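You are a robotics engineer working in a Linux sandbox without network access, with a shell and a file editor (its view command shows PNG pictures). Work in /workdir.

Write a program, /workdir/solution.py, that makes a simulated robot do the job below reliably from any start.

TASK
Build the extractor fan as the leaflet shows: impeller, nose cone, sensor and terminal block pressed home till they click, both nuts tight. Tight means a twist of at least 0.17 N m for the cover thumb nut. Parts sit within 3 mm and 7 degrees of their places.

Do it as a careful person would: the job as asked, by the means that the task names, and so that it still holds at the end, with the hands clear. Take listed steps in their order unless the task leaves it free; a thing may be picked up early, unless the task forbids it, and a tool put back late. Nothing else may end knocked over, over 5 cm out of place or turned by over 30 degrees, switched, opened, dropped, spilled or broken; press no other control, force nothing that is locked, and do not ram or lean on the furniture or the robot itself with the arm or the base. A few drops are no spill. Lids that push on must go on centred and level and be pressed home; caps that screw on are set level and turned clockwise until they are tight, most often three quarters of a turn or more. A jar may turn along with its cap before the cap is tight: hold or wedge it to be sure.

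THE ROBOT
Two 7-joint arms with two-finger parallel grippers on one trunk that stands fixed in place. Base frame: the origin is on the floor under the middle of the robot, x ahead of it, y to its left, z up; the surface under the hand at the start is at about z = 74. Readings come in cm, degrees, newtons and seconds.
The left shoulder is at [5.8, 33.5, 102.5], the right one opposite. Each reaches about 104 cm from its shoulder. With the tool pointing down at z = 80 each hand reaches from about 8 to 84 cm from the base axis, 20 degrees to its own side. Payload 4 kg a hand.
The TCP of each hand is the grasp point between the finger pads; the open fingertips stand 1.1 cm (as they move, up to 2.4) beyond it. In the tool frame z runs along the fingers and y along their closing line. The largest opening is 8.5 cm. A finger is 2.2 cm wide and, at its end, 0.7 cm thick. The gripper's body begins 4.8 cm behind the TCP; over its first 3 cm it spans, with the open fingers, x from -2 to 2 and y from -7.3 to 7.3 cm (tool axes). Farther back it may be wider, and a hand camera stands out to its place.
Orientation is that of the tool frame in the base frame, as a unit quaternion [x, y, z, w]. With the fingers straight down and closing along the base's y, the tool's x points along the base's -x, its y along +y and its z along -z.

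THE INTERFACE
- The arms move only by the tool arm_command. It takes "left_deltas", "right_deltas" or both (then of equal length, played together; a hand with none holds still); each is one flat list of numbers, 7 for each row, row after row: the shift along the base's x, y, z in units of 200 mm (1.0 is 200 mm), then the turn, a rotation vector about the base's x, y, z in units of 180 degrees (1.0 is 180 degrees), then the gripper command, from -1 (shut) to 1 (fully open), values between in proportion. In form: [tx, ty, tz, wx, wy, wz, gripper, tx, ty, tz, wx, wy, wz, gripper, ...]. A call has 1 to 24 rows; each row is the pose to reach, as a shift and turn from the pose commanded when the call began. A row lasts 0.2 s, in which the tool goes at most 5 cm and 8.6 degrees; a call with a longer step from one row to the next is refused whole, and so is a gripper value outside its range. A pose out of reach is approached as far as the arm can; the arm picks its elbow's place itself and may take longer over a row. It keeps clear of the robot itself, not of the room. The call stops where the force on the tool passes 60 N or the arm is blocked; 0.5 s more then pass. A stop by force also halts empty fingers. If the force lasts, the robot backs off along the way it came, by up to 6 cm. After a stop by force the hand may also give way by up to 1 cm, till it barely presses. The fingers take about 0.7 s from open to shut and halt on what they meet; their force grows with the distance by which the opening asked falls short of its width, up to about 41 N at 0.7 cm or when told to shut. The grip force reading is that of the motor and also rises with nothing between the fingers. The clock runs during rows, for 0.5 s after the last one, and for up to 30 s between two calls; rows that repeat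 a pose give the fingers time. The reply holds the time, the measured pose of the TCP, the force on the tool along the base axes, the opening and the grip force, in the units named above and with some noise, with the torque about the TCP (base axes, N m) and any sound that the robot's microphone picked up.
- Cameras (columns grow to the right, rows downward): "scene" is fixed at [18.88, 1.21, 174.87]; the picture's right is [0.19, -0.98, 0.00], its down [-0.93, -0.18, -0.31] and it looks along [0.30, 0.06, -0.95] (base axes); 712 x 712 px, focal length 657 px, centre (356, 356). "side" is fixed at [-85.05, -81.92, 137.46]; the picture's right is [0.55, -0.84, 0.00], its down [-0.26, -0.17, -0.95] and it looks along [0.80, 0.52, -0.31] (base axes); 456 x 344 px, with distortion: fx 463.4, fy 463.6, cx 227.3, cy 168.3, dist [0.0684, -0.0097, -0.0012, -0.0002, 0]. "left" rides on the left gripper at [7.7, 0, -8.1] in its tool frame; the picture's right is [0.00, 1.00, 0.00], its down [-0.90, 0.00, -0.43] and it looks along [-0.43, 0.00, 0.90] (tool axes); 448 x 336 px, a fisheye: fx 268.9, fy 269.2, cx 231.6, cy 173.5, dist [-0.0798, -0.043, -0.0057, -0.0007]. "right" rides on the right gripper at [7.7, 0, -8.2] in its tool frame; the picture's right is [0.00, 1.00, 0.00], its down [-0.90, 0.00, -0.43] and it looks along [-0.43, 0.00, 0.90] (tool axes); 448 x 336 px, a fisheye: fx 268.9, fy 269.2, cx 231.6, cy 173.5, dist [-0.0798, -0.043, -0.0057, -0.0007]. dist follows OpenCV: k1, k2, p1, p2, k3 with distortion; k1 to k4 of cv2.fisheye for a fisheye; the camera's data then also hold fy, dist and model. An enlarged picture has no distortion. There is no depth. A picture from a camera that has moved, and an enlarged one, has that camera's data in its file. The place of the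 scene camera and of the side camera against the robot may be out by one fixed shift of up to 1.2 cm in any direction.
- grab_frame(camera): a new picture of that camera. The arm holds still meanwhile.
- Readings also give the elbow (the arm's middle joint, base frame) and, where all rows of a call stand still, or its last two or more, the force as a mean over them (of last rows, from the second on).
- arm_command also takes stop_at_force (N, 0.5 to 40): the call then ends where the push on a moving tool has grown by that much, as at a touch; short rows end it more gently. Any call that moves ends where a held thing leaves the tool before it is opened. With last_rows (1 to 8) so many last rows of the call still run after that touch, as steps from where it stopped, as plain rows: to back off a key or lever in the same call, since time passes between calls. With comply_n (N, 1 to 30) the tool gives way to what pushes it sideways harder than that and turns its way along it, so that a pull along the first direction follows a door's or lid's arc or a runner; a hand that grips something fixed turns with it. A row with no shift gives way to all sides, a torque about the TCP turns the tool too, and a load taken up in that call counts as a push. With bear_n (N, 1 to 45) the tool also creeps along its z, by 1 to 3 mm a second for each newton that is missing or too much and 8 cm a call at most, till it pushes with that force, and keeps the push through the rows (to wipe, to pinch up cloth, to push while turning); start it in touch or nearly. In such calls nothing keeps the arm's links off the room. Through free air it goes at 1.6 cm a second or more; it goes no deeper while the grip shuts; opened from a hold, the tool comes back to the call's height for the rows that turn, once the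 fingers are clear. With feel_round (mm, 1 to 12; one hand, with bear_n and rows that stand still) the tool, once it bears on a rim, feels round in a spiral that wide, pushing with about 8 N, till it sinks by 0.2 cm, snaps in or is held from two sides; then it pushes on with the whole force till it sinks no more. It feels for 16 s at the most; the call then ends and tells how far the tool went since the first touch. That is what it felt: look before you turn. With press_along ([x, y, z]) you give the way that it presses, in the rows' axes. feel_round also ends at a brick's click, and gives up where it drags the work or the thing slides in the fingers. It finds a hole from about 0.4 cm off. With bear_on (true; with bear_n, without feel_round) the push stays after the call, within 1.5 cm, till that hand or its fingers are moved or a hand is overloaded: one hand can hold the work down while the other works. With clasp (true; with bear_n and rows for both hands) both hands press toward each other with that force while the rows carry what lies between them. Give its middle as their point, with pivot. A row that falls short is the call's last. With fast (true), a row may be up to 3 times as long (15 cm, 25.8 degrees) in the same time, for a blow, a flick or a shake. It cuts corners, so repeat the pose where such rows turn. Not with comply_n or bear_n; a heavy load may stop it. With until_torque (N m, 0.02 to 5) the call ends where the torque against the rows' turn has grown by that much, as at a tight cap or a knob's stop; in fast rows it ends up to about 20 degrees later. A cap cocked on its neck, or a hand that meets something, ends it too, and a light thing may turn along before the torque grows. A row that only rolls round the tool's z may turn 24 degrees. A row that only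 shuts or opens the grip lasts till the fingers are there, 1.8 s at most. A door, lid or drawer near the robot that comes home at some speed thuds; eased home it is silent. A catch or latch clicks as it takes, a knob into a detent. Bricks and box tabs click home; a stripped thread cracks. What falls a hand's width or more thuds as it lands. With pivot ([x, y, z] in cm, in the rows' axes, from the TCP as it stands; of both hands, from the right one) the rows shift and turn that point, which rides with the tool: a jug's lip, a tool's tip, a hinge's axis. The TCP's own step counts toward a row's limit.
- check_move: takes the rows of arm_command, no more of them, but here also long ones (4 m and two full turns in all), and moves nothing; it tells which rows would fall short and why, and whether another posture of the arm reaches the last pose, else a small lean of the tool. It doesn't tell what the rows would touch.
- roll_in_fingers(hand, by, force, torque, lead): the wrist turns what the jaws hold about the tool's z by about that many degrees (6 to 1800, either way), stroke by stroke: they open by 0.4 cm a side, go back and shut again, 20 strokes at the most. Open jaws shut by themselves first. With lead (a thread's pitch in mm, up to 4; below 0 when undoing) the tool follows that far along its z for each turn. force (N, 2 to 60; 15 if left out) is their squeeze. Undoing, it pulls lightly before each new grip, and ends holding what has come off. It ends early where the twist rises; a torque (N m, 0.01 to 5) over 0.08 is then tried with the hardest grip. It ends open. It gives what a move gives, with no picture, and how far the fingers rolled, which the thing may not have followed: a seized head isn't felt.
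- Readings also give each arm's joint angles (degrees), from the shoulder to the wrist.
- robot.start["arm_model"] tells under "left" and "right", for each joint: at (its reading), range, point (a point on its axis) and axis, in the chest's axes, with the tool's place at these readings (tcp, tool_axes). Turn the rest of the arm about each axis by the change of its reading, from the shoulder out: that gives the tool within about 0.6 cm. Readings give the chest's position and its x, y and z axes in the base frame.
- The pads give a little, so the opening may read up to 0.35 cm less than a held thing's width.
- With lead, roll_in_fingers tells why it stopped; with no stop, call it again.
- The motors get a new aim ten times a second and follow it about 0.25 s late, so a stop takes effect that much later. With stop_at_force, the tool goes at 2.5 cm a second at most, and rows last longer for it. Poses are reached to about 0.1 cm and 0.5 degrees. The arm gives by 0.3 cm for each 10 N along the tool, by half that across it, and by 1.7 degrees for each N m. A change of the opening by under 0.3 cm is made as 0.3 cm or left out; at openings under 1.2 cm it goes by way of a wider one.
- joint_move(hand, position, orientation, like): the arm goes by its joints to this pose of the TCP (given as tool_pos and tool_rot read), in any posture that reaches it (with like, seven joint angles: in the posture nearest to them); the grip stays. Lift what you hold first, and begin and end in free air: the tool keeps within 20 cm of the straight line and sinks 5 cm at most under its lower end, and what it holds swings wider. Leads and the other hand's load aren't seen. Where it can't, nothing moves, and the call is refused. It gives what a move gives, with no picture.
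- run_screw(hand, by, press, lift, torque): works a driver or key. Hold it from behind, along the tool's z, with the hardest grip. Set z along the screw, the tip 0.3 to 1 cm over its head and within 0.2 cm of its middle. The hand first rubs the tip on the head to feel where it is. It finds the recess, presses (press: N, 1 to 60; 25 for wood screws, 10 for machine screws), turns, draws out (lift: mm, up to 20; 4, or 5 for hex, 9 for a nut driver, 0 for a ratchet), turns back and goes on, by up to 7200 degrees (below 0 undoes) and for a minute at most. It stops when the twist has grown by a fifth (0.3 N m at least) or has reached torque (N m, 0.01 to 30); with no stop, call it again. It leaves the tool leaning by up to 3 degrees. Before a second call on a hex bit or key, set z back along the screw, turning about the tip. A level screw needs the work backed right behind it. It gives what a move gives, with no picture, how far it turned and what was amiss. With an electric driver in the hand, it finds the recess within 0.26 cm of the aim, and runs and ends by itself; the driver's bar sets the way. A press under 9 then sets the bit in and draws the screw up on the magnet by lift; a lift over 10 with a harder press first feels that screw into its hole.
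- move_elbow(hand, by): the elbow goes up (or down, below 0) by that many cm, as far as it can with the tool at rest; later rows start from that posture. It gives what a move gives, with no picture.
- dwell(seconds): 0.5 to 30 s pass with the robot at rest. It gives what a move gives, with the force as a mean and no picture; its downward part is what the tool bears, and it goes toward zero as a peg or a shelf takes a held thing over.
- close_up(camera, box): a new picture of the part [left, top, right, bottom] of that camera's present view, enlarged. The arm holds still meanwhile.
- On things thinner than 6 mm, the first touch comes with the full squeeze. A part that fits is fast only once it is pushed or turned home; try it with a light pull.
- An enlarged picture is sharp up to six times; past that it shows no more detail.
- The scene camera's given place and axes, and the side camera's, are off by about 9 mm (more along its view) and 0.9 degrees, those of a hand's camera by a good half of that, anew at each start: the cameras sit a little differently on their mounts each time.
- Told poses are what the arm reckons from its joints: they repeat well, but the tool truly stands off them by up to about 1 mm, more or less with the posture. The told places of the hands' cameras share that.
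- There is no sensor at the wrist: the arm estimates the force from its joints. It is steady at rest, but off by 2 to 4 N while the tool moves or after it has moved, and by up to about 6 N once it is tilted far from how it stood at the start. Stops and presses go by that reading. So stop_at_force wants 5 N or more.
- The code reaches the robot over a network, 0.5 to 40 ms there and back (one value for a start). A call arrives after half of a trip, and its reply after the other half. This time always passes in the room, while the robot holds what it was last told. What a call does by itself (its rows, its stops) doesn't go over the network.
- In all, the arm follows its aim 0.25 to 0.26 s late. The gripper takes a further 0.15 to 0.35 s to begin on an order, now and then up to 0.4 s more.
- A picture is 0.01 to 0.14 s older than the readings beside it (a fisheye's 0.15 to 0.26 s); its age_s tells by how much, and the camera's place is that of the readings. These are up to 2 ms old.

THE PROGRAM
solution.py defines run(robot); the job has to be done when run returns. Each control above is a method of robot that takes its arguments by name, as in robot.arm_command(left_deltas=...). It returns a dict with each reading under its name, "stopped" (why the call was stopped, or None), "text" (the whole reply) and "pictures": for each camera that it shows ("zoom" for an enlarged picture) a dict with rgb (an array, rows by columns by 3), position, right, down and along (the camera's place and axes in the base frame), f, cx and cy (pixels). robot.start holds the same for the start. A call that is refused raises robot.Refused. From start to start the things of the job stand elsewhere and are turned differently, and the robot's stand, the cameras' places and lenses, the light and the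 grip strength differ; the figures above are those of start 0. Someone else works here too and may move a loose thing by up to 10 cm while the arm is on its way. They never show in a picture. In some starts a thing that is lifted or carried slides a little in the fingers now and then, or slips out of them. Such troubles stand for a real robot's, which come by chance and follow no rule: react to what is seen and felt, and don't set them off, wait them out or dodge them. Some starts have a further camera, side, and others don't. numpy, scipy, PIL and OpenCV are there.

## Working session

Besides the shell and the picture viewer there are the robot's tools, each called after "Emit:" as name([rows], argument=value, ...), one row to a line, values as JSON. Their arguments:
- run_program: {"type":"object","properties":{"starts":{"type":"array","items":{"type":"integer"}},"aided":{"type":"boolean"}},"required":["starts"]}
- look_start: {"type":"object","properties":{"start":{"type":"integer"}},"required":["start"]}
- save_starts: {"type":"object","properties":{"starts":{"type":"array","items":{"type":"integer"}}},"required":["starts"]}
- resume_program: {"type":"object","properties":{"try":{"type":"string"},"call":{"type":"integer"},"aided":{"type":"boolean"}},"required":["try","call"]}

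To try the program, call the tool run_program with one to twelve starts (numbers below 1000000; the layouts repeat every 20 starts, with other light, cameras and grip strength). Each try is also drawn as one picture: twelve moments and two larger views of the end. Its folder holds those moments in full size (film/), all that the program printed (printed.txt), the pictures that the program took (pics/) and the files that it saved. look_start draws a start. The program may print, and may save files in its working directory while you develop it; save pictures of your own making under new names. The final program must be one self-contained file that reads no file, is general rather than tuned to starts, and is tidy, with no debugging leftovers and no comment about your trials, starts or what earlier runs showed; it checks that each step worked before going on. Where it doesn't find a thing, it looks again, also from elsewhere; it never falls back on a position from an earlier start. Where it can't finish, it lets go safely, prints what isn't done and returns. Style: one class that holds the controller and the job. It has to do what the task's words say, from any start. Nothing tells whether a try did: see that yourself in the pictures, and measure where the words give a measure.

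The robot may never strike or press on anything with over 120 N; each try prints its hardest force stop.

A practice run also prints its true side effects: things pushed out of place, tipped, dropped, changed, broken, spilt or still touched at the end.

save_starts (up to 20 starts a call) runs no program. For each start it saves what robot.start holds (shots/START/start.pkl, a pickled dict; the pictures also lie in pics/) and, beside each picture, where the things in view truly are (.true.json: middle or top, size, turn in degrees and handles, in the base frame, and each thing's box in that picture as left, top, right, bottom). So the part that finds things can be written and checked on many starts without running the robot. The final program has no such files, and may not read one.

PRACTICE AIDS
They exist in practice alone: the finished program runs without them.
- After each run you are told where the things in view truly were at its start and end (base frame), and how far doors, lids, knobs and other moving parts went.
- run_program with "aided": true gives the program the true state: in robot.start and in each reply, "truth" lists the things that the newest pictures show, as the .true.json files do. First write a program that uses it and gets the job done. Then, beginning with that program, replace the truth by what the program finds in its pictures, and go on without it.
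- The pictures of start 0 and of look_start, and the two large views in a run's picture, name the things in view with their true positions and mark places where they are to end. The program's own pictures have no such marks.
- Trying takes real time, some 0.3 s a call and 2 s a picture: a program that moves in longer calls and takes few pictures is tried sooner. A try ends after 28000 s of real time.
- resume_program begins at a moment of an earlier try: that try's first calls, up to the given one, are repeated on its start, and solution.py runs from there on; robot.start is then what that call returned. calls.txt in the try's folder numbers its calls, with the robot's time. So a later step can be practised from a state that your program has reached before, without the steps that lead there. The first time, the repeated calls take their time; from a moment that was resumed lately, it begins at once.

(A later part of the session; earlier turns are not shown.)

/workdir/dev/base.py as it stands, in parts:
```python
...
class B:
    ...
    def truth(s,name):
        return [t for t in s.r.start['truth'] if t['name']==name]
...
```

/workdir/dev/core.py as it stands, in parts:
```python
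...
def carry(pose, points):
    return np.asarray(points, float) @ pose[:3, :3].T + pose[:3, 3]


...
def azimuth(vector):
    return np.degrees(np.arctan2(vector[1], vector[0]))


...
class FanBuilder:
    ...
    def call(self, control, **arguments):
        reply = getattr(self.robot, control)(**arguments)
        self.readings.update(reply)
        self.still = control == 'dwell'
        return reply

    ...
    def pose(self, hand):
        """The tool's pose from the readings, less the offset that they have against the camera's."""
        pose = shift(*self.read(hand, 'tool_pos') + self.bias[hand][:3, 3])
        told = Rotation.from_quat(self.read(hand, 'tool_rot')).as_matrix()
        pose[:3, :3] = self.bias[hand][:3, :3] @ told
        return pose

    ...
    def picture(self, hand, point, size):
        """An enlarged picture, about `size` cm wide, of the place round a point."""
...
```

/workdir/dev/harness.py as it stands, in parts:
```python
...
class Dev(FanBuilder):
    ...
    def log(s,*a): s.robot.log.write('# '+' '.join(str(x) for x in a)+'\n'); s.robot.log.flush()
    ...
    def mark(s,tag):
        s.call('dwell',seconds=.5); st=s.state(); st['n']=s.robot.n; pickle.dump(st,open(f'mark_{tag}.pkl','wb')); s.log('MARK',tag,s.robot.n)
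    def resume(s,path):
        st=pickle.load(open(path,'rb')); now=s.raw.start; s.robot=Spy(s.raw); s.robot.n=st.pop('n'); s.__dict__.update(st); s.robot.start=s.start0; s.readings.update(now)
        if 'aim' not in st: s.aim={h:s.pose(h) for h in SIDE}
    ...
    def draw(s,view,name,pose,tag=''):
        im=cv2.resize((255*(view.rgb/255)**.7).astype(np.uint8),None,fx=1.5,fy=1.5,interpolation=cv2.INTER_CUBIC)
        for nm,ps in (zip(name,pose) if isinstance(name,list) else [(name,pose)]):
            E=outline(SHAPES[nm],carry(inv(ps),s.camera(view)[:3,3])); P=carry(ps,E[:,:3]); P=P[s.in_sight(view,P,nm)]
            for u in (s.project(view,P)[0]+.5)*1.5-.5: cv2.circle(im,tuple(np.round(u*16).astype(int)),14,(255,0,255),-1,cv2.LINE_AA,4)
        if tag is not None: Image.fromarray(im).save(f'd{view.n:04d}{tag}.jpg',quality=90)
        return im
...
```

```bash
cd /workdir && cat dev/harness.py dev/xlib.py mk.sh lg.sh; ls dev runs
```

```text
# ================= dev harness =================
import pickle, time, os
from PIL import Image
TN={'plate':'fan back plate','parts tray':'fan parts tray','cover tray':'fan cover tray','motor':'fan motor','impeller':'impeller','nose cone':'nose cone','timer board':'timer board','capacitor':'capacitor','sensor':'humidity sensor','terminal block':'terminal block','cover':'fan cover','first nut':'cover thumb nut','second nut':'cover thumb nut'}
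np.set_printoptions(precision=3,suppress=True,linewidth=200)
class Spy:
    def __init__(s,r): s.r=r; s.start=r.start; s.Refused=r.Refused; s.n=0; s.log=open('log.txt','a'); s.truth={}; s.note(r.start)
    def note(s,rep):
        for t in rep.get('truth') or []:
            if t['name']!='cover thumb nut': s.truth[t['name']]=t
        n=[t for t in rep.get('truth') or [] if t['name']=='cover thumb nut']
        if n: s.truth['nuts']=n
    def __getattr__(s,k):
        def f(**a):
            rep=getattr(s.r,k)(**a); s.n+=1; s.note(rep)
            h=a.get('hand') or ('left' if 'left_deltas' in a else 'right' if 'right_deltas' in a else None)
            line=f"{s.n} {k} { {x:(len(v)//7 if x.endswith('deltas') else v) for x,v in a.items()} }"
            if h: line+=f" t={rep.get('time')} pos={rep.get(h+'_tool_pos')} F={rep.get(h+'_ft_force')} T={rep.get(h+'_ft_torque')} w={rep.get(h+'_opening')} g={rep.get(h+'_gripper_force')} q={rep.get(h+'_joint angles')}"
            extra=[l for l in rep['text'].split('\n') if not l.startswith(('left','right','time','chest','truth'))] if k not in('close_up','grab_frame') else []
            s.log.write(line+(' || '+' '.join(extra) if extra else '')+'\n'); s.log.flush()
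            return rep
        return f
class Dev(FanBuilder):
    keep=True
    def __init__(s,robot):
        if 'pictures' not in robot.start or 'arm_model' not in robot.start or robot.start.get('time',0)>0:
            s.robot=None; s.raw=robot; return
        super().__init__(Spy(robot)); s.start0=robot.start; s.nv=0
    def say(s,*a):
        print(*a); s.robot.log.write('# '+' '.join(str(x) for x in a)+'\n'); s.robot.log.flush()
    def log(s,*a): s.robot.log.write('# '+' '.join(str(x) for x in a)+'\n'); s.robot.log.flush()
    def state(s): return {k:v for k,v in s.__dict__.items() if k not in('robot','raw')}
    def mark(s,tag):
        s.call('dwell',seconds=.5); st=s.state(); st['n']=s.robot.n; pickle.dump(st,open(f'mark_{tag}.pkl','wb')); s.log('MARK',tag,s.robot.n)
    def resume(s,path):
        st=pickle.load(open(path,'rb')); now=s.raw.start; s.robot=Spy(s.raw); s.robot.n=st.pop('n'); s.__dict__.update(st); s.robot.start=s.start0; s.readings.update(now)
        if 'aim' not in st: s.aim={h:s.pose(h) for h in SIDE}
    def follow(s,hand,poses,**o):
        r=super().follow(hand,poses,**o); s.log('  e',s.pose(hand)[:3,3]-poses[-1][:3,3],turn_between(poses[-1],s.pose(hand)),'post',np.round(s.posture(hand,s.pose(hand))),'elbow',s.read(hand,'elbow')); return r
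    def picture(s,hand,point,size):
        v=super().picture(hand,point,size); s.nv+=1; v.n=s.robot.n
        if s.keep:
            d=dict(v.__dict__); d.pop('image'); d['rgb']=cv2.imencode('.png',v.rgb)[1]
            pickle.dump(dict(view=d,mount=dict(s.mount),white=dict(s.white),where=dict(s.where),held=dict(s.held),table=s.table,truth=dict(s.robot.truth)),open(f'view{s.robot.n:04d}.pkl','wb'))
        return v
    def draw(s,view,name,pose,tag=''):
        im=cv2.resize((255*(view.rgb/255)**.7).astype(np.uint8),None,fx=1.5,fy=1.5,interpolation=cv2.INTER_CUBIC)
        for nm,ps in (zip(name,pose) if isinstance(name,list) else [(name,pose)]):
            E=outline(SHAPES[nm],carry(inv(ps),s.camera(view)[:3,3])); P=carry(ps,E[:,:3]); P=P[s.in_sight(view,P,nm)]
            for u in (s.project(view,P)[0]+.5)*1.5-.5: cv2.circle(im,tuple(np.round(u*16).astype(int)),14,(255,0,255),-1,cv2.LINE_AA,4)
        if tag is not None: Image.fromarray(im).save(f'd{view.n:04d}{tag}.jpg',quality=90)
        return im
    def err(s,name,pose):
        c=carry(pose,(0,0,SHAPES[name].height/2)); T=s.robot.truth
        L=T.get('nuts',[]) if 'nut' in name else [T[TN[name]]] if TN[name] in T else []
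        if not L: return c.round(2)
        t=min(L,key=lambda t:norm(c-t['centre'])); return f"d={(c-t['centre']).round(2)} dyaw={wrap(azimuth(pose[:,0])-t['yaw'],90):.1f} tilt={t['tilt']}"

FLAT=shift(z=.6)@turn(y=90)
def survey(s):
    c=s.where['plate'][:3,3]+(3,27,0)
    v=s.overview('left',c); N=[];P=[]
    for name,rest,lev in(('parts tray',np.eye(4),0),('motor',np.eye(4),.4),('impeller',np.eye(4),.4),('nose cone',np.eye(4),.4),('timer board',np.eye(4),.4),('capacitor',np.eye(4),.4),('sensor',FLAT,.4),('terminal block',FLAT,.4)):
        f=s.scan(v,name,rest,c+(0,0,lev),12 if lev==0 else 20,3); p,sh=s.fit([v],name,f[0][1]); N.append(name); P.append(p)
        s.log(name,[round(a,2) for a,_ in f],round(sh,2),s.err(name,p))
    s.draw(v,N,P); s.where.update(zip(N,P)); s.where['holder']=s.where['timer board']
def show(T): return f"{T[:3,3]} r{turn_between(turn(x=180),T)}"
def inhand(s,h,tag):
    L=s.held[h]; m=SHAPES[L.name]; T=s.pose(h)@L.pose
    v=s.picture(h,carry(T,(0,0,m.height/2)),2*m.radius+1.5); T=v.tool@L.pose
    for sp in((.3,.05,.01,.5,3,2),(.3,.05,.3,.5,3,2)):
        q,sh=s.fit([v],L.name,T,sp,.3,v.tool[:3,:3]); 
        s.log(tag,L.name,round(sh,2),'shift in tool',v.tool[:3,:3].T@(q[:3,3]-T[:3,3]),v.tool[:3,:3].T@turn_between(T,q))
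        if sp[2]<.1: keep=q
    s.draw(v,L.name,q); return inv(v.tool)@keep
def pick(s,h,name,grasps=None):
    m=SHAPES[name]
    g=s.choose(h,name,(grasps or s.grasps)(name,s.where[name])); up=carry(s.where[name],m.edges[:,:3])[:,2].max()+1.5-carry(g.tool,wire(gripper(g.width)))[:,2].min()
    s.travel(h,shift(z=up)@g.tool,g.opening)
    v=s.picture(h,carry(s.where[name],(0,0,m.height/2)),2*m.radius+2.5); q,sh=s.fit([v],name,s.where[name],window=.5); s.draw(v,name,q)
    s.log('look',name,round(sh,2),q[:3,3]-s.where[name][:3,3],'cost',round(g.cost,2),g.opening,azimuth(g.tool[:,0]))
    T=q@inv(s.where[name])@g.tool; s.where[name]=q
    s.move(h,shift(z=up)@T); s.move(h,T,.5,stop_at_force=10); s.log('at grasp',s.pose(h)[:3,3]-T[:3,3])
    w=s.grip(h,0); L=inv(s.pose(h))@s.where.pop(name); s.log('held',w,L[:3,3]); L[1,3]-=carry(L,(0,0,m.height/2))[1]
    s.held[h]=Record(name=name,pose=L,width=g.width); s.held[h].pose=inhand(s,h,'closed')
    s.move(h,shift(z=2)@s.aim[h],1.)
def insert(s,h,name):
    job=STEPS[name]; L=s.held[h]
    tw=min(s.twins(name),key=lambda t:s.cost(h,s.where['plate']@job.seat@t@inv(L.pose),L.width+.7,['motor','impeller']))
    goal=s.where['plate']@job.seat@tw@inv(L.pose); s.log('place cost',s.cost(h,goal,L.width+.7,['motor','impeller']),azimuth(goal[:,0]))
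    s.travel(h,shift(z=job.depth+1.3)@goal); L.pose=inhand(s,h,'hover')
    seat=s.where['plate']@job.seat; v=s.picture(h,seat[:3,3]+(0,0,.5),11)
    q,sh=s.fit([v],'plate',s.where['plate'],(.3,.3,.02,.05,.05,1),.2); s.log('plate',round(sh,2),(q@job.seat)[:3,3]-seat[:3,3],turn_between(s.where['plate'],q)); s.draw(v,'plate',q); s.where['plate']=q
    goal=s.where['plate']@job.seat@tw@inv(L.pose)
    s.move(h,shift(z=job.depth+.25)@goal,1.); s.log('hover err',s.pose(h)[:3,3]-goal[:3,3],turn_between(goal,s.pose(h))); s.mark('in_'+name.split()[-1])
    s.move(h,shift(z=-.3)@goal,.2,stop_at_force=8); s.log('touch',s.pose(h)[:3,3]-goal[:3,3])
    if job.clicks:
        for F in(20,30,40):
            r=s.move(h,shift(z=-1.6)@goal,.2,stop_at_force=F); s.log('press',F,s.pose(h)[:3,3]-goal[:3,3])
            if 'snap' in r['text']: break
    s.grip(h,L.width+.7); s.held[h]=None; s.where[name]=s.where['plate']@job.seat@tw
    s.move(h,shift(z=4)@s.aim[h],1.5); m=SHAPES[name]
    v=s.picture(h,carry(s.where[name],(0,0,m.height/2)),2*m.radius+2.5); q,sh=s.fit([v],name,s.where[name],(.02,.02,.5,1,1,5)); s.draw(v,name,q)
    s.say('seated',name,round(sh,2),q[:3,3]-s.where[name][:3,3],s.robot.truth.get(TN[name],{}).get('foot_top_z'))
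#!/bin/bash
# mk.sh files... : core + harness + experiment files -> solution.py
cd /workdir; (sed '/^def run(robot)/,$d' dev/core.py; cat dev/harness.py; for f in "$@"; do cat dev/$f; done) > solution.py; python3 -c "import solution"
#!/bin/bash
# lg.sh run : condensed log
grep -v -e ' dwell' -e close_up -e '#   e' /workdir/runs/$1*/log.txt | sed 's/arm_command //; s/left_deltas/L/; s/right_deltas/R/; s/ q=\[[^]]*\]//; s/the force on the tool changed.*got/F/; s/np.float64//g'
dev:
_a.png
_b.png
_board.png
_c.png
_capac.png
_cone.png
_imp.png
_motor.png
_sensor.png
_term.png
base.py
core.py
e1.py
e2.py
e3.py
g1.py
g2.py
g3.py
g4.py
g5.py
g6.py
g7.py
harness.py
p1.pkl
p2.pkl
p3.pkl
pr.pkl
truth.py
vis0.py
x1.py
x2.py
x3.py
x4.py
xlib.py

runs:
002_start1
003_start1
004_start1
005_start1
006_start1
007_start1
008_start0
009_start0
010_start0
011_start0
```

```bash
cd /workdir && sed -n 338,522p dev/core.py
```

```text
    def shoulder(self, hand):
        return np.array(self.robot.start['arm_model'][hand]['point'][1]) + self.robot.start['chest position']

    def posture(self, hand, pose, elbow=None):
        """Shoulder-to-wrist distance, wrist bend and wrist twist, with the elbow up unless given."""
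        wrist = pose[:3, 3] - WRIST * pose[:3, 2]
        span = wrist - self.shoulder(hand)
        length = norm(span)
        if elbow is None:
            along = min((UPPER_ARM ** 2 - FOREARM ** 2 + length ** 2) / (2 * length), UPPER_ARM)
            up = np.cross(span, np.cross((0, .25 * SIDE[hand], 1), span))
            elbow = (self.shoulder(hand) + along * span / length
                     + np.sqrt(UPPER_ARM ** 2 - along ** 2) * up / norm(up))
        forearm = pose[:3, :3].T @ (wrist - elbow)
        return length, np.degrees(np.arccos(forearm[2] / norm(forearm))), azimuth(forearm)

    def strain(self, hand, pose):
        """Near 0 for an easy posture, 1 and more where the arm is at one of its limits."""
        length, bend, twist = self.posture(hand, pose)
        return max((length - 60) / 12.3, (36 - length) / 8, (bend - 85) / 27, (35 - bend) / 25,
                   (abs(twist) - 70) / 80, 0)

    def path(self, hand, start, goal, step=3.):
        """Poses on a straight, eased way, rolling in the direction that the wrist allows."""
        axis = np.cross(start[:3, 2], goal[:3, 2])
        lean = axis / max(norm(axis), 1e-9) * np.degrees(np.arctan2(norm(axis), start[:3, 2] @ goal[:3, 2]))
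        roll = azimuth((inv(turn(*lean) @ start) @ goal)[:, 0])
        needed = self.posture(hand, start)[2] - self.posture(hand, goal)[2]
        roll = needed + wrap(roll - needed)
        span = goal[:3, 3] - start[:3, 3]
        count = int(1.3 * max(norm(span) / step, np.hypot(roll, norm(lean)) / 8.3)) + 1
        poses = []
        for t in np.arange(1, count + 1) / count:
            t -= .3 * np.sin(2 * np.pi * t) / (2 * np.pi)
            pose = turn(*lean * t) @ start @ turn(z=roll * t)
            pose[:3, 3] = start[:3, 3] + span * t
            poses.append(pose)
        return poses

    def follow(self, hand, poses, **options):
        """Plays poses as rows and keeps track of the commanded pose; returns the last reply."""
        for first in range(0, len(poses), 24):
            start, batch = self.aim[hand], poses[first:first + 24]
            rows = [np.r_[(pose[:3, 3] - start[:3, 3]) / 20, turn_between(start, pose) / 180,
                          self.asked[hand] / 4.25 - 1] for pose in batch]
            reply = self.call('arm_command', **{hand + '_deltas': np.ravel(rows).tolist()}, **options)
            aim, reached = batch[-1].copy(), self.pose(hand)
            offset, twist = reached[:3, 3] - aim[:3, 3], turn_between(aim, reached)
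            if reply['stopped'] or norm(offset) > .4:
                way = aim[:3, 3] - start[:3, 3]
                along = way * (way @ offset) / max(way @ way, 1e-9)
                aim = shift(*along) @ aim if norm(offset - along) < .2 and norm(twist) < 1 else reached
            else:
                aim = frame(aim[:3, 3] + .2 * offset, .2 * twist) @ frame(-aim[:3, 3]) @ aim
            self.aim[hand] = aim
            if reply['stopped']:
                break
        return reply

    def move(self, hand, goal, step=3., **options):
        return self.follow(hand, self.path(hand, self.aim[hand], goal, step), **options)

    def grip(self, hand, opening):
        self.asked[hand] = float(np.clip(opening, 0, 8.5))
        self.follow(hand, [self.aim[hand]])
        return float(self.read(hand, 'opening'))

    def clearance(self, points, ignore=()):
        """The least distance from points to the things that are known, up to 3 cm."""
        least = 3.
        for name, pose in self.where.items():
            if name not in ignore:
                model = SHAPES[name]
                local = carry(inv(pose), points)
                local = local[norm(local - (0, 0, model.height / 2)) < model.radius + 3]
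                if len(local):
                    least = min(least, distance(local, model.bulk))
        return least

    def travel(self, hand, goal, opening=None):
        """Goes to a pose by the lowest way that keeps the hand and its load clear."""
        if opening is not None:
            self.asked[hand] = float(np.clip(opening, 0, 8.5))
        points = np.vstack([wire(gripper(w)) for w in (self.read(hand, 'opening'), self.asked[hand])])
        if self.held[hand]:
            points = np.vstack([points, carry(self.held[hand].pose, SHAPES[self.held[hand].name].edges[:, :3])])
        start = self.aim[hand]
        for height in np.arange(min(start[2, 3], goal[2, 3]), self.table + 36, 1.5):
            above = [shift(z=max(height - pose[2, 3], 0)) @ pose for pose in (start, goal)]
            swept = (carry(pose, points) for pose in [above[0]] + self.path(hand, *above, step=1.5))
            if all(min(self.clearance(p), p[:, 2].min() - self.table - TRAY_FLOOR) > 1.2 for p in swept):
                break
        poses = []
        for a, b in zip([start] + above, above + [goal]):
            if not np.allclose(a, b):
                poses += self.path(hand, a, b)
        return self.follow(hand, poses or [goal])

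    def park(self, hand):
        self.travel(hand, pointing_down((38, 42 * SIDE[hand], self.table + 32)), 8.5)

    # ------------------------------------------------------------ seeing

    def picture(self, hand, point, size):
        """An enlarged picture, about `size` cm wide, of the place round a point."""
        if not self.still:
            self.call('dwell', seconds=.5)
        lens = self.lens[hand]
        local = carry(inv(self.pose(hand) @ self.mount[hand]), point)
        square = local[:2] + size / 2 * np.array([[-1, -1], [1, -1], [1, 1], [-1, 1]])
        matrix = np.array([[lens['f'], 0, lens['cx']], [0, lens['fy'], lens['cy']], [0, 0, 1]])
        u, v = cv2.fisheye.distortPoints(square[None] / local[2], matrix, np.array(lens['dist']))[0].T
        rows, columns = lens['rgb'].shape[:2]
        left, top = np.clip([max(u[0], u[3]), max(v[0], v[1])], 0, [columns - 40, rows - 40])
        right, bottom = np.clip([min(u[1], u[2]), min(v[2], v[3])], [left + 40, top + 40], [columns, rows])
        shot = self.robot.close_up(camera=hand, box=[int(left), int(top), int(right), int(bottom)])
        shot = shot['pictures']['zoom']
        camera = shift(*shot['position'])
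        camera[:3, :3] = Rotation.from_matrix(np.c_[shot['right'], shot['down'], shot['along']]).as_matrix()
        tool = camera @ inv(MOUNT)
        self.bias[hand] = np.eye(4)
        told = self.pose(hand)
        self.bias[hand] = frame(tool[:3, 3] - told[:3, 3], turn_between(told, tool))
        image = cv2.GaussianBlur(10 * np.sqrt(shot['rgb'].astype(np.float32) + 4), (0, 0), .8)
        return Record(hand=hand, tool=tool, rgb=shot['rgb'], image=image, f=shot['f'],
                      centre=np.array([shot['cx'], shot['cy']]) - .5, opening=self.read(hand, 'opening'),
                      noise=float(np.median(norm(np.diff(image, axis=1)))) / np.sqrt(3))

    def camera(self, view):
        return view.tool @ self.mount[view.hand]

    def project(self, view, points):
        local = carry(inv(self.camera(view)), points)
        return local[:, :2] / np.maximum(local[:, 2:], 1e-3) * view.f + view.centre, local[:, 2]

    def sample(self, image, pixels):
        pixels = pixels.astype(np.float32)
        return cv2.remap(image, pixels[..., 0], pixels[..., 1], cv2.INTER_LINEAR,
                         borderMode=cv2.BORDER_REPLICATE)

    def in_sight(self, view, points, name):
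        """Which points lie in the picture, behind neither the fingers nor another known thing."""
        eye = self.camera(view)[:3, 3]
        pixels, depth = self.project(view, points)
        seen = (depth > 1) & (pixels > 5).all(1) & (pixels < np.array(view.image.shape[1::-1]) - 6).all(1)
        screens = [(view.tool, gripper(view.opening)[:7], .05)]
        screens += [(pose, SHAPES[other].bulk, .06) for other, pose in self.where.items() if other != name]
        load = self.held[view.hand]
        if load and load.name != name:
            screens.append((view.tool @ load.pose, SHAPES[load.name].bulk, -.1))
        for pose, solids, slack in screens:
            seen &= ~hidden(carry(inv(pose), points), carry(inv(pose), eye), solids, slack)
        return seen

    def match(self, view, name, pose, window):
        """Pairs a thing's edge samples with the picture's edges up to `window` cm beside them."""
        edges = outline(SHAPES[name], carry(inv(pose), self.camera(view)[:3, 3]))
        edges = edges[self.in_sight(view, carry(pose, edges[:, :3]), name)]
        pixels, depth = self.project(view, carry(pose, edges[:, :3]))
        along, bright = (self.project(view, carry(pose, edges[:, :3] + .01 * edges[:, i:i + 3]))[0] - pixels
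                         for i in (3, 6))
        if len(edges) == 0:
            return Record(view=view, points=np.zeros((0, 3)), planes=np.zeros((0, 3)),
                          weights=np.zeros(0), offsets=np.zeros(0), sought=0, pixel=1.)
        along /= norm(along)[:, None] + 1e-9
        across = along[:, ::-1] * (-1, 1)
        pixel = np.median(depth) / view.f
        reach = max(3, int(window / pixel) + 2)
        steps = np.arange(-reach - 1, reach + 2)
        line = pixels[:, None] + steps[:, None] * across[:, None]
        profile = sum(self.sample(view.image, line + k * along[:, None]) for k in range(-2, 3)) / 5
        slope = (profile[:, 2:] - profile[:, :-2]) / 2
        strength = norm(slope) / np.sqrt(3)
        strength[slope.sum(2) * (bright * across).sum(1)[:, None] < 0] = 0
        before, middle, after = strength[:, :-2], strength[:, 1:-1], strength[:, 2:]
        steps = steps[2:-2]
        peaks = (middle >= before) & (middle > after) & (middle > max(.6, 1.5 * view.noise))
        merit = peaks * np.sqrt(middle) * np.exp(-(steps / reach) ** 2)
        found = np.nonzero(merit.max(1) > 0)[0]
        best = merit.argmax(1)[found]
        before, middle, after = before[found, best], middle[found, best], after[found, best]
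        offsets = steps[best] + .5 * (before - after) / np.minimum(before - 2 * middle + after, -1e-6)
        across = across[found]
        spots = (pixels[found] + offsets[:, None] * across - view.centre) / view.f
```

```bash
cd /workdir && cat dev/x1.py dev/x3.py dev/x4.py; cat dev/truth.py; ./lg.sh 011 | tail -70 | cut -c1-330
```

```text
FLAT=shift(z=.6)@turn(y=90)
def run(robot):
    s=Dev(robot)
    s.park('right'); t=time.process_time()
    sh=s.calibrate('left',np.array([50.,2.])); m=inv(MOUNT)@s.mount['left']
    s.say('left',round(sh,2),m[:3,3],turn_between(np.eye(4),m),s.err('plate',s.where['plate']),s.white['left'],'cpu',round(time.process_time()-t,1))
    c=s.where['plate'][:3,3]+(3,27,0)
    v=s.overview('left',c); t=time.process_time(); N=[];P=[]
    for name,rest,lev in(('parts tray',np.eye(4),0),('motor',np.eye(4),.4),('impeller',np.eye(4),.4),('nose cone',np.eye(4),.4),('timer board',np.eye(4),.4),('capacitor',np.eye(4),.4),('sensor',FLAT,.4),('terminal block',FLAT,.4)):
        f=s.scan(v,name,rest,c+(0,0,lev),12 if lev==0 else 20,3); p,sh=s.fit([v],name,f[0][1]); N.append(name); P.append(p)
        s.log(name,[round(a,2) for a,_ in f],round(sh,2),s.err(name,p),round(time.process_time()-t,1))
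    s.draw(v,N,P)
    s.where.update(zip(N,P)); s.mark('a')
    for name,p in zip(N[1:],P[1:]):
        c=carry(p,(0,0,SHAPES[name].height/2))
        s.travel('left',pointing_down((c[0],c[1],s.table+9),-40),6); v=s.picture('left',c,SHAPES[name].radius*2+2.5)
        q,sh=s.fit([v],name,p); s.log(name,round(sh,2),s.err(name,q)); s.draw(v,name,q)
    s.park('left'); P0=s.where['plate']
    sh=s.calibrate('right',P0[:3,3]); m=inv(MOUNT)@s.mount['right']
    s.say('right',round(sh,2),m[:3,3],turn_between(np.eye(4),m),s.err('plate',s.where['plate']),s.where['plate'][:3,3]-P0[:3,3],s.white['right'])
    c=s.where['plate'][:3,3]+(3,-28,0); v=s.overview('right',c); N=[];P=[];t=time.process_time()
    for name,lev in(('cover tray',0),('cover',.4),('first nut',.4)):
        f=s.scan(v,name,np.eye(4),c+(0,0,lev),12 if lev==0 else 20,4)
        for k in range(1+('nut' in name)):
            p,sh=s.fit([v],name,f[k][1]); N.append(name if k==0 else 'second nut'); P.append(p)
            s.log(name,[round(a,2) for a,_ in f],round(sh,2),s.err(name,p),round(time.process_time()-t,1))
    s.draw(v,N,P); s.where.update(zip(N,P))
    for name,p in zip(N[1:],P[1:]):
        c=carry(p,(0,0,SHAPES[name].height/2))
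        s.travel('right',pointing_down((c[0],c[1],s.table+(14 if name=='cover' else 9)),90),6); v=s.picture('right',c,SHAPES[name].radius*2+2.5)
        q,sh=s.fit([v],name,p); s.log(name,round(sh,2),s.err(name,q)); s.draw(v,name,q)
    s.park('right')

def top_end(s,h,name):
    m=SHAPES[name]; mid=shift(z=m.height/2)
    for rel in ([0,180] if name=='sensor' else [0,90,180,270]):
        P=s.where[name]@mid@turn(x=rel)@inv(mid); hd=wrap(azimuth(P[:,2])); hd2=np.clip(hd,-140,110)
        c=carry(P,(0,0,m.height/2)); tool=pointing_down(c+(0,0,6),hd2); eye=c+np.r_[np.cos(np.radians(hd)),np.sin(np.radians(hd)),0]*11+(0,0,14.15)
        tool[:3,3]+=eye-(tool@MOUNT)[:3,3]
        s.travel(h,tool,8.5); v=s.picture(h,c,6); q,sh=s.fit([v],name,P); s.draw(v,name,q); f=s.marks(v,name,q); s.log('face',rel,hd,sh,f)
        if f and f>.12: s.where[name]=q; return
def put(s,h,tool):
    L=s.held[h]; s.travel(h,shift(z=1.5)@tool); s.move(h,shift(z=-.3)@tool,.2,stop_at_force=6); s.log('down',s.pose(h)[:3,3]-tool[:3,3])
    s.where[L.name]=s.pose(h)@L.pose; s.grip(h,L.width+1.4); s.held[h]=None; s.move(h,shift(z=3)@s.aim[h],1.)
def run(robot):
    s=Dev(robot); s.resume('/workdir/runs/009_start0/mark_end.pkl'); h='left'
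    for name in('sensor','terminal block'):
        top_end(s,h,name); s.mark('top_'+name[:3])
        g=s.choose(h,name,s.slanted_grasps(name,s.where[name])); s.log('slant cost',g.cost,s.posture(h,g.tool))
        if g.cost>5:
            pick(s,h,name,s.flat_grasps); o=s.free_spot(h,name,0)
            def after(o):
                return s.choose(h,name,s.slanted_grasps(name,o.tool@s.held[h].pose)).cost+o.cost
            o=min(o,key=after); s.log('flat turn',after(o)); put(s,h,o.tool)
        pick(s,h,name,s.slanted_grasps); o=s.free_spot(h,name,60); s.log('spots',[(round(a.cost,2),round(azimuth(a.tool[:,0])),a.tool[:3,3],np.round(s.posture(h,a.tool))) for a in o[:3]])
        put(s,h,o[0].tool); P=s.where[name]; s.log('stood',P[:3,2]); s.where[name]=shift(*P[:2,3],s.table+.4)@turn(z=azimuth(P[:,0])); s.mark('up_'+name[:3])
        pick(s,h,name); insert(s,h,name)
    s.park('left'); s.mark('end')

def run(robot):
    s=Dev(robot); s.resume('/workdir/runs/010_start0/mark_end.pkl'); h='right'
    s.log('calib',s.calibrate(h,s.where['plate'][:3,3]),(inv(MOUNT)@s.mount[h])[:3,3],turn_between(np.eye(4),inv(MOUNT)@s.mount[h]))
    c=s.where['plate'][:3,3]+(3,-28,0); v=s.overview(h,c); N=[];P=[]
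    for name,lev in(('cover tray',0),('cover',.4),('first nut',.4)):
        f=s.scan(v,name,np.eye(4),c+(0,0,lev),12 if lev==0 else 20,3)
        for k in range(1+('nut' in name)):
            p,sh=s.fit([v],name,f[k][1]); N.append(name if k==0 else 'second nut'); P.append(p)
            s.log(name,[round(a,2) for a,_ in f],round(sh,2),s.err(name,p))
    s.draw(v,N,P); s.where.update(zip(N,P)); s.mark('cover')
    name='cover'; pick(s,h,name); job=STEPS[name]; L=s.held[h]; inner=list(STEPS)[:7]
    tw=min(s.twins(name),key=lambda t:s.cost(h,s.where['plate']@job.seat@t@inv(L.pose),L.width+.7,[]))
    goal=s.where['plate']@job.seat@tw@inv(L.pose)
    s.travel(h,shift(z=9.3)@goal@shift(x=-6)); L.pose=inhand(s,h,'hover')
    v=s.picture(h,carry(goal,(6,0,0))*(1,1,0)+(0,0,s.table+1),20); q,sh=s.fit([v],'plate',s.where['plate'],(.3,.3,.02,.05,.05,1),.3); s.log('plate',round(sh,2),q[:3,3]-s.where['plate'][:3,3],turn_between(s.where['plate'],q)); s.draw(v,'plate',q); s.where['plate']=q
    goal=s.where['plate']@job.seat@tw@inv(L.pose); s.move(h,shift(z=9.3)@goal); s.mark('in_cover')
    s.move(h,shift(z=2.2)@goal,.5,stop_at_force=8); s.move(h,shift(z=-.3)@goal,.2,stop_at_force=8); s.log('touch',s.pose(h)[:3,3]-goal[:3,3])
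    s.grip(h,L.width+1.4); s.held[h]=None; s.where[name]=s.where['plate']@job.seat@tw
    for n in inner: s.where.pop(n)
    s.move(h,shift(z=6)@s.aim[h]); s.grip(h,8.5); v=s.picture(h,carry(s.where[name],(0,0,6.7)),22); q,sh=s.fit([v],name,s.where[name],(.1,.1,.5,1,1,2)); s.draw(v,name,q)
    s.say('seated',name,round(sh,2),q[:3,3]-s.where[name][:3,3],turn_between(s.where[name],q),s.robot.truth.get(TN[name],{}).get('foot_top_z')); s.mark('nut1')
    name='first nut'; pick(s,h,name); job=STEPS[name]; L=s.held[h]
    tw=min(s.twins(name),key=lambda t:s.cost(h,s.where['plate']@job.seat@t@inv(L.pose),L.width+.7,['cover','plate']))
    goal=s.where['plate']@job.seat@tw@inv(L.pose); s.travel(h,shift(z=2.4)@goal); L.pose=inhand(s,h,'hover')
    v=s.picture(h,(s.where['plate']@job.seat)[:3,3],13); q,sh=s.fit([v],'cover',s.where['cover'],(.3,.3,.02,.05,.05,1),.2); s.log('cover',round(sh,2),(q@job.seat)[:3,3]-(s.where['cover']@job.seat)[:3,3]); s.draw(v,'cover',q)
    goal=s.where['plate']@job.seat@tw@inv(L.pose); s.move(h,shift(z=1.4)@goal,1.); s.mark('in_nut1')
    s.move(h,shift(z=.3)@goal,.15,stop_at_force=6); s.log('touch',s.pose(h)[:3,3]-goal[:3,3]); s.mark('on_nut1')
    for k in range(5):
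        r=s.call('roll_in_fingers',hand=h,by=360,force=15,torque=.22,lead=1.); s.log(s.pose(h)[:3,3]-goal[:3,3],azimuth(s.pose(h)[:,0]))
        v=s.picture(h,carry(s.pose(h),(0,0,2.3)),6); s.draw(v,name,s.pose(h)@L.pose); s.log([(t['centre'],t['yaw'],t['foot_top_z']) for t in s.robot.truth['nuts']],s.robot.truth['fan cover'])
    s.mark('end')
import json,glob,numpy as np
def things(S):
    out={}
    for f in sorted(glob.glob(f'/workdir/shots/{S%20}/pics/*.true.json')):
        for t in json.load(open(f))['things']:
            n=t['name']
            if n=='cover thumb nut':
                L=out.setdefault(n,[])
                if not any(np.allclose(t['centre'],u['centre']) for u in L): L.append(t)
            else: out[n]=t
    return out
275 {'R': 13} t=407.4 pos=[41.83, 5.28, 89.94] F=[-1.9, 0.4, 0.8] T=[-0.07, -0.31, 0.04] w=8.51 g=0.0
278 {'R': 3} t=410.8 pos=[41.81, 0.35, 87.03] F=[-0.9, 3.5, 0.3] T=[-0.54, -0.21, -0.13] w=8.51 g=0.1
281 {'R': 3} t=414.3 pos=[41.84, -4.64, 89.99] F=[-0.3, 1.2, -1.3] T=[-0.09, -0.01, -0.08] w=8.51 g=0.1
284 {'R': 13} t=419.7 pos=[41.84, 0.38, 86.99] F=[-1.7, 0.7, 0.6] T=[-0.14, -0.18, -0.16] w=8.51 g=0.0
# calib 0.8480883254958086 [0.115 0.123 0.997] [ 0.347 -0.184  0.309]
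287 {'R': 16} t=426.2 pos=[39.31, -27.67, 107.21] F=[-2.5, 4.0, -0.5] T=[-0.54, -0.29, -0.21] w=8.51 g=0.0
# cover tray [0.93, 0.55, 0.5] 0.68 d=[ 0.12  0.02 -0.05] dyaw=-0.2 tilt=0
# cover [0.89, 0.69, 0.61] 0.95 d=[-0.04 -0.1  -0.1 ] dyaw=-0.3 tilt=0
# first nut [0.84, 0.76, 0.41] 0.82 d=[-0.03 -0.01 -0.07] dyaw=-30.0 tilt=0
# first nut [0.84, 0.76, 0.41] 0.75 d=[ 0.08 -0.09 -0.07] dyaw=4.7 tilt=0
# MARK cover 290
291 {'R': 10} t=439.3 pos=[48.39, -25.7, 86.45] F=[-0.4, 2.0, -0.6] T=[-0.38, -0.12, -0.06] w=4.84 g=0.1
# look cover 0.95 [0.019 0.033 0.008] cost 0.33 4.8 -8.349369535965755
294 {'R': 1} t=441.1 pos=[48.36, -25.7, 86.49] F=[-0.4, 1.9, -0.6] T=[-0.38, -0.12, -0.05] w=4.84 g=0.1
295 {'R': 8, 'stop_at_force': 10} t=443.3 pos=[48.43, -25.71, 83.67] F=[-1.4, 1.1, 1.1] T=[-0.19, -0.17, 0.04] w=4.84 g=0.0
# at grasp [ 0.08  -0.037  0.005]
296 {'R': 1} t=444.9 pos=[48.43, -25.7, 83.68] F=[-0.5, 1.6, 1.0] T=[-0.34, -0.13, 0.03] w=3.41 g=40.9
# held 3.41 [-0.087 -0.029  9.281]
# closed cover 0.94 shift in tool [-0.004 -0.014 -0.01 ] [-0.132 -0.29  -0.076]
# closed cover 0.96 shift in tool [ 0.022 -0.013 -0.037] [-0.135 -0.134 -0.123]
299 {'R': 3} t=447.2 pos=[48.36, -25.73, 85.7] F=[-2.0, 0.8, -2.5] T=[-0.26, -0.41, -0.2] w=3.41 g=41.0
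300 {'R': 23} t=452.6 pos=[43.35, -5.39, 93.01] F=[-0.3, 1.0, -3.3] T=[-0.16, -0.06, 0.02] w=3.41 g=40.5
# hover cover 0.93 shift in tool [ 0.009 -0.001 -0.007] [0.019 0.089 0.005]
# hover cover 0.94 shift in tool [ 0.028 -0.004 -0.026] [ 0.044  0.199 -0.015]
# plate 0.73 [ 0.025 -0.016 -0.004] [-0.008 -0.007 -0.142]
304 {'R': 3} t=455.2 pos=[41.86, 0.42, 93.05] F=[-1.1, -0.2, -1.5] T=[0.0, -0.2, 0.04] w=3.41 g=41.2
# MARK in_cover 305
306 {'R': 19, 'stop_at_force': 8} t=460.5 pos=[41.92, 0.41, 85.91] F=[-1.1, 0.9, -1.2] T=[-0.2, -0.16, 0.01] w=3.41 g=40.8
307 {'R': 17, 'stop_at_force': 8} t=464.4 pos=[41.88, 0.45, 83.81] F=[-1.3, -0.9, 6.6] T=[-0.29, 0.25, 0.04] w=3.41 g=41.1
# touch [0.022 0.035 0.031]
308 {'R': 1} t=466.6 pos=[41.89, 0.45, 83.82] F=[0.2, 0.9, 0.0] T=[-0.18, 0.16, 0.0] w=4.8 g=0.1
309 {'R': 3} t=467.7 pos=[41.91, 0.37, 89.53] F=[-1.1, 2.4, -1.4] T=[-0.34, -0.16, -0.16] w=4.8 g=0.0
310 {'R': 1} t=469.1 pos=[41.91, 0.38, 89.51] F=[-1.2, 2.4, -1.1] T=[-0.35, -0.16, -0.13] w=8.47 g=0.0
# seated cover 0.96 [0.009 0.032 0.055] [-0.114  0.059 -0.056] [74.5, 82.9]
# MARK nut1 313
314 {'R': 15} t=475.0 pos=[31.68, -29.98, 80.31] F=[-1.0, 2.0, -0.8] T=[-0.37, 0.01, 0.05] w=3.96 g=0.1
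# look first nut 0.79 [ 0.068 -0.115  0.001] cost 12.17 3.9 164.99695290126033
317 {'R': 2} t=477.0 pos=[31.81, -30.0, 80.34] F=[-0.2, 1.1, -0.1] T=[-0.2, 0.01, -0.15] w=3.96 g=0.1
318 {'R': 7, 'stop_at_force': 10} t=478.9 pos=[31.77, -29.96, 77.83] F=[0.9, 0.8, 0.0] T=[-0.05, 0.03, -0.01] w=3.96 g=0.1
# at grasp [-0.028  0.049 -0.076]
319 {'R': 1} t=480.1 pos=[31.77, -29.96, 77.84] F=[0.8, 0.8, 0.1] T=[-0.05, 0.03, -0.02] w=2.49 g=40.2
# held 2.49 [-0.027 -0.051  3.425]
# closed first nut 0.9 shift in tool [-0.036 -0.028 -0.   ] [-0.014 -3.251 -0.011]
# closed first nut 0.92 shift in tool [-0.029 -0.029 -0.011] [-0.005 -3.271 -0.005]
322 {'R': 3} t=482.3 pos=[31.76, -30.01, 79.9] F=[-1.0, 0.9, -0.9] T=[-0.22, -0.03, -0.11] w=2.49 g=40.7
323 {'R': 16} t=486.2 pos=[37.19, -7.49, 86.96] F=[-1.5, 1.3, -0.9] T=[-0.34, -0.23, 0.02] w=2.49 g=41.0
# hover first nut 0.78 shift in tool [-0.024  0.009  0.003] [-0.357 -0.517 -0.39 ]
# hover first nut 0.81 shift in tool [-0.077  0.006  0.126] [-0.307  0.369 -0.242]
# cover 0.98 [0.067 0.025 0.021]
327 {'R': 2} t=488.3 pos=[37.24, -7.55, 85.99] F=[-0.2, -0.4, 0.1] T=[-0.12, -0.09, -0.01] w=2.49 g=41.1
# MARK in_nut1 328
329 {'R': 10, 'stop_at_force': 6} t=491.6 pos=[37.25, -7.57, 85.32] F=[0.2, 1.8, 2.7] T=[-0.41, -0.1, -0.06] w=2.49 g=40.9 || stopped in row 9 (right hand): F
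# touch [ 0.043 -0.025  0.71 ]
# MARK on_nut1 330
331 roll_in_fingers {'hand': 'right', 'by': 360, 'force': 15, 'torque': 0.22, 'lead': 1.0} t=515.1 pos=[37.05, -7.54, 85.27] F=[-0.3, -1.0, -0.6] T=[0.1, 0.08, -0.11] w=3.72 g=0.0 || fingers rolled: 360.0 strokes: 3
# [-0.157  0.005  0.66 ] -91.884264154995
# [([33.4, -16.5, 75.5], -1.0, [74.4, 76.6]), ([37.1, -7.4, 82.9], -138.0, [81.8, 84.0])] {'name': 'fan cover', 'centre': [41.8, 0.4, 78.7], 'size': [17.0, 17.0, 8.4], 'yaw': -76.0, 'tilt': 0, 'foot_top_z': [74.5, 82.9]}
334 roll_in_fingers {'hand': 'right', 'by': 360, 'force': 15, 'torque': 0.22, 'lead': 1.0} t=550.6 pos=[37.02, -7.5, 85.22] F=[-2.1, 0.0, -0.6] T=[-0.05, -0.24, -0.11] w=3.63 g=0.0 || fingers rolled: 360.0 strokes: 4
# [-0.175  0.033  0.623] -91.24756892194014
# [([33.4, -16.5, 75.5], -1.0, [74.4, 76.6]), ([37.0, -7.4, 82.8], -137.0, [81.7, 83.9])] {'name': 'fan cover', 'centre': [41.7, 0.4, 78.7], 'size': [17.0, 17.0, 8.4], 'yaw': -76.0, 'tilt': 0, 'foot_top_z': [74.5, 82.9]}
337 roll_in_fingers {'hand': 'right', 'by': 360, 'force': 15, 'torque': 0.22, 'lead': 1.0} t=585.4 pos=[36.99, -7.48, 85.17] F=[-0.6, 2.0, 0.6] T=[-0.49, -0.06, -0.2] w=3.63 g=0.0 || fingers rolled: 360.0 strokes: 4
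# [-0.221  0.076  0.584] -91.28581917430711
# [([33.4, -16.5, 75.5], -1.0, [74.4, 76.6]), ([37.0, -7.4, 82.7], -137.0, [81.6, 83.8])] {'name': 'fan cover', 'centre': [41.7, 0.4, 78.7], 'size': [17.0, 17.0, 8.4], 'yaw': -76.0, 'tilt': 0, 'foot_top_z': [74.5, 82.9]}
340 roll_in_fingers {'hand': 'right', 'by': 360, 'force': 15, 'torque': 0.22, 'lead': 1.0} t=620.2 pos=[36.96, -7.53, 85.13] F=[-0.6, 0.5, -0.6] T=[0.01, -0.21, -0.15] w=3.63 g=0.2 || fingers rolled: 360.0 strokes: 4
# [-0.234  0.01   0.521] -91.35229939161061
# [([33.4, -16.5, 75.5], -1.0, [74.4, 76.6]), ([37.0, -7.4, 82.6], -137.0, [81.5, 83.7])] {'name': 'fan cover', 'centre': [41.7, 0.4, 78.7], 'size': [17.0, 17.0, 8.4], 'yaw': -76.0, 'tilt': 0, 'foot_top_z': [74.5, 82.9]}
343 roll_in_fingers {'hand': 'right', 'by': 360, 'force': 15, 'torque': 0.22, 'lead': 1.0} t=655.2 pos=[36.92, -7.62, 85.14] F=[-3.0, 1.7, 0.9] T=[-0.28, -0.37, -0.08] w=3.63 g=0.1 || fingers rolled: 360.0 strokes: 4
# [-0.29  -0.077  0.512] -91.51526096736768
# [([33.4, -16.5, 75.5], -1.0, [74.4, 76.6]), ([37.0, -7.5, 82.5], -137.0, [81.4, 83.6])] {'name': 'fan cover', 'centre': [41.6, 0.4, 78.7], 'size': [17.0, 17.0, 8.4], 'yaw': -76.0, 'tilt': 0, 'foot_top_z': [74.5, 82.9]}
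# MARK end 346
```

View /workdir/start0/pics/000_scene.png

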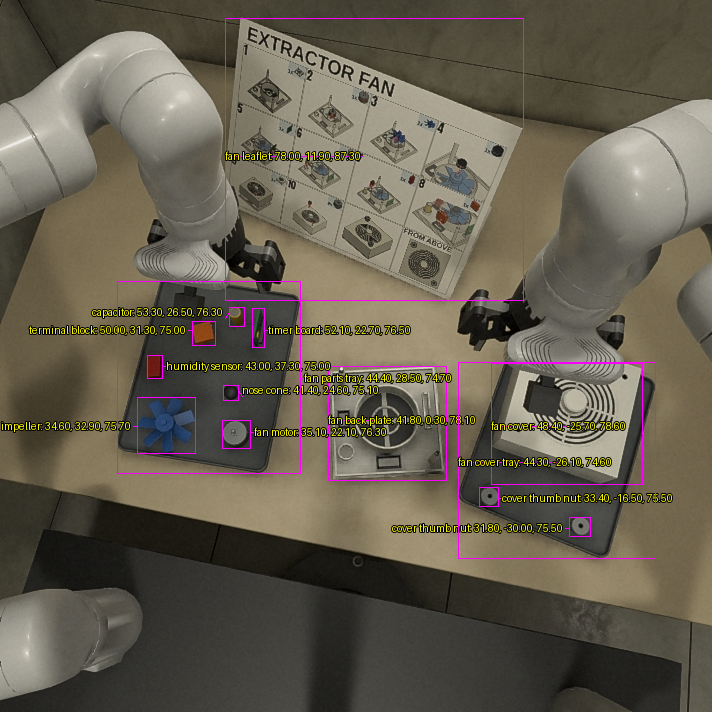

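```bash
cd /workdir && cat > dev/x5.py <<'EOF'

def run(robot):
    s=Dev(robot); s.resume('/workdir/runs/011_start0/mark_end.pkl'); h='right'; name='first nut'; L=s.held[h]
    def rep():
        v=s.picture(h,carry(s.pose(h),(0,0,2.3)),6); s.draw(v,name,s.pose(h)@L.pose); s.log([(t['centre'],t['yaw'],t['foot_top_z']) for t in s.robot.truth['nuts']],s.robot.truth['fan cover'])
    for k in range(4):
        r=s.call('roll_in_fingers',hand=h,by=720,force=15,torque=.22,lead=1.); print(r['text'][:1500]); print({k:v for k,v in r.items() if k not in('text','truth','pictures')})
        s.log(s.pose(h)[:3,3],azimuth(s.pose(h)[:,0])); rep()
        if 'stop' in r['text'] or r['stopped']: break
    s.mark('end')
EOF
./mk.sh xlib.py x5.py; ls runs/00[2-7]*/ | head -80; ls *.png *.jpg 2>/dev/null | head -50
```

```text
runs/002_start1/:
calls.txt
film
film.png
pics
printed.txt
solution.py

runs/003_start1/:
calls.txt
cover.png
film
film.png
l1.png
l2.png
l3.png
l4.png
l5.png
l6.png
l7.png
l8.png
leaf.png
parts.png
parts2.png
pics
plate.png
printed.txt
solution.py

runs/004_start1/:
a0.pkl
a0.png
a1.pkl
a1.png
calls.txt
f0.pkl
f0.png
f1.pkl
f1.png
f2.pkl
f2.png
f3.pkl
f3.png
f4.pkl
f4.png
film
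film.png
p0.pkl
p0.png
p1.pkl
p1.png
p2.pkl
p2.png
p3.pkl
p3.png
p4.pkl
p4.png
p5.pkl
p5.png
p6.pkl
p6.png
pics
printed.txt
solution.py

runs/005_start1/:
calls.txt
film
film.png
pics
printed.txt
solution.py
v0_all.pkl
v0_all.png
v0_cap.pkl
v0_cap.png
v0_duct.pkl
v0_duct.png
v0_p1.pkl
v0_p1.png
m0.png
m12.png
m16.png
m4.png
m8.png
v.png
v2.png
v3.png
```

Emit:
resume_program(try="011_start0", call=346, aided=true)

```text
start 0: the program ran to its end; ended at 700 s after 4 calls; force stops 0; side effects: none; picture: runs/012_start0/film.png
truly, at the start (base frame, cm): fan back plate middle [41.8, 0.3, 78.1], turned -76.0 degrees; fan motor middle [35.1, 22.1, 76.3], turned -88.0 degrees; timer board middle [52.1, 22.7, 76.5], turned -88.0 degrees; capacitor middle [53.3, 26.5, 76.3], turned 18.0 degrees; fan cover middle [48.4, -25.7, 78.6], turned 172.0 degrees; impeller middle [34.6, 32.9, 75.7], turned -161.0 degrees; nose cone middle [41.4, 24.6, 75.1], turned 37.0 degrees; humidity sensor middle [43.0, 37.3, 75.0], turned -102.0 degrees; terminal block middle [50.0, 31.3, 75.0], turned 28.0 degrees; cover thumb nut middle [33.4, -16.5, 75.5], turned -1.0 degrees; cover thumb nut middle [31.8, -30.0, 75.5], turned -60.0 degrees; fan parts tray middle [44.4, 28.5, 74.7], turned -88.0 degrees; fan leaflet middle [78.0, 11.9, 87.3], turned -104.0 degrees; fan cover tray middle [44.3, -26.1, 74.6], turned -101.0 degrees
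truly, at the end (base frame, cm): fan back plate middle [41.5, 0.3, 78.1], turned -75.0 degrees; fan motor middle [41.5, 0.3, 76.4], turned -140.0 degrees; timer board middle [44.3, -5.6, 76.6], turned -75.0 degrees; capacitor middle [35.5, 5.2, 76.4], turned 64.0 degrees; fan cover middle [41.6, 0.3, 78.7], turned -75.0 degrees; impeller middle [41.5, 0.3, 78.5], turned -145.0 degrees; nose cone middle [41.5, 0.3, 80.0], turned -36.0 degrees; humidity sensor middle [40.3, 6.6, 76.2], turned 104.0 degrees; terminal block middle [35.4, -1.3, 76.0], turned 105.0 degrees; cover thumb nut middle [33.4, -16.5, 75.5], turned -1.0 degrees; cover thumb nut middle [36.9, -7.5, 82.4], turned -84.0 degrees; fan cover tray middle [44.3, -26.1, 74.6], turned -101.0 degrees; fan parts tray middle [44.4, 28.5, 74.7], turned -88.0 degrees; fan leaflet middle [78.0, 11.9, 87.3], turned -104.0 degrees
time: 697.8
left_tool_pos: [38.0, 41.91, 105.96]
left_tool_rot: [1.0, 0.001, -0.001, 0.001]
left_ft_force: [0.0, 1.5, -0.9]
left_mean force: [-0.02, 1.49, -0.86]
left_ft_torque: [-0.38, 0.04, 0.02]
left_opening: 8.47
left_gripper_force: 0.1
left_joint angles: [-4.3, 3.5, 12.4, 100.5, -0.8, 76.2, 16.7]
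left_elbow: [8.61, 33.79, 144.5]
right_tool_pos: [36.93, -7.68, 85.15]
right_tool_rot: [0.942, -0.333, -0.011, -0.031]
right_ft_force: [-0.3, 2.1, 1.5]
right_mean force: [-0.46, 1.98, 1.53]
right_ft_torque: [-0.47, -0.09, -0.13]
right_opening: 3.63
right_gripper_force: 0.0
right_joint angles: [50.8, 26.8, 19.1, 114.5, -18.5, 39.4, -58.5]
right_elbow: [18.58, -18.49, 139.91]
chest position: [-0.02, 0.0, 102.48]
chest axes: [[1.0, 0.0, 0.0], [0.0, 1.0, 0.0], [0.0, 0.0, 1.0]]
fingers rolled: 283.0
strokes: 5
stopped: the twist at the wrist rose to the torque asked for
{'stopped': 'the twist at the wrist rose to the torque asked for', 'time': 697.8, 'left_tool_pos': [38.0, 41.91, 105.96], 'left_tool_rot': [1.0, 0.001, -0.001, 0.001], 'left_ft_force': [0.0, 1.5, -0.9], 'left_mean force': [-0.02, 1.49, -0.86], 'left_ft_torque': [-0.38, 0.04, 0.02], 'left_opening': 8.47, 'left_gripper_force': 0.1, 'left_joint angles': [-4.3, 3.5, 12.4, 100.5, -0.8, 76.2, 16.7], 'left_elbow': [8.61, 33.79, 144.5], 'right_tool_pos': [36.93, -7.68, 85.15], 'right_tool_rot': [0.942, -0.333, -0.011, -0.031], 'right_ft_force': [-0.3, 2.1, 1.5], 'right_mean force': [-0.46, 1.98, 1.53], 'right_ft_torque': [-0.47, -0.09, -0.13], 'right_opening': 3.63, 'right_gripper_force': 0.0, 'right_joint angles': [50.8, 26.8, 19.1, 114.5, -18.5, 39.4, -58.5], 'right_elbow': [18.58, -18.49, 139.91], 'chest position': [-0.02, 0.0, 102.48], 'chest axes': [[1.0, 0.0, 0.0], [0.0, 1.0, 0.0], [0.0, 0.0, 1.0]], 'fingers rolled': 283.0, 'strokes': 5}
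```

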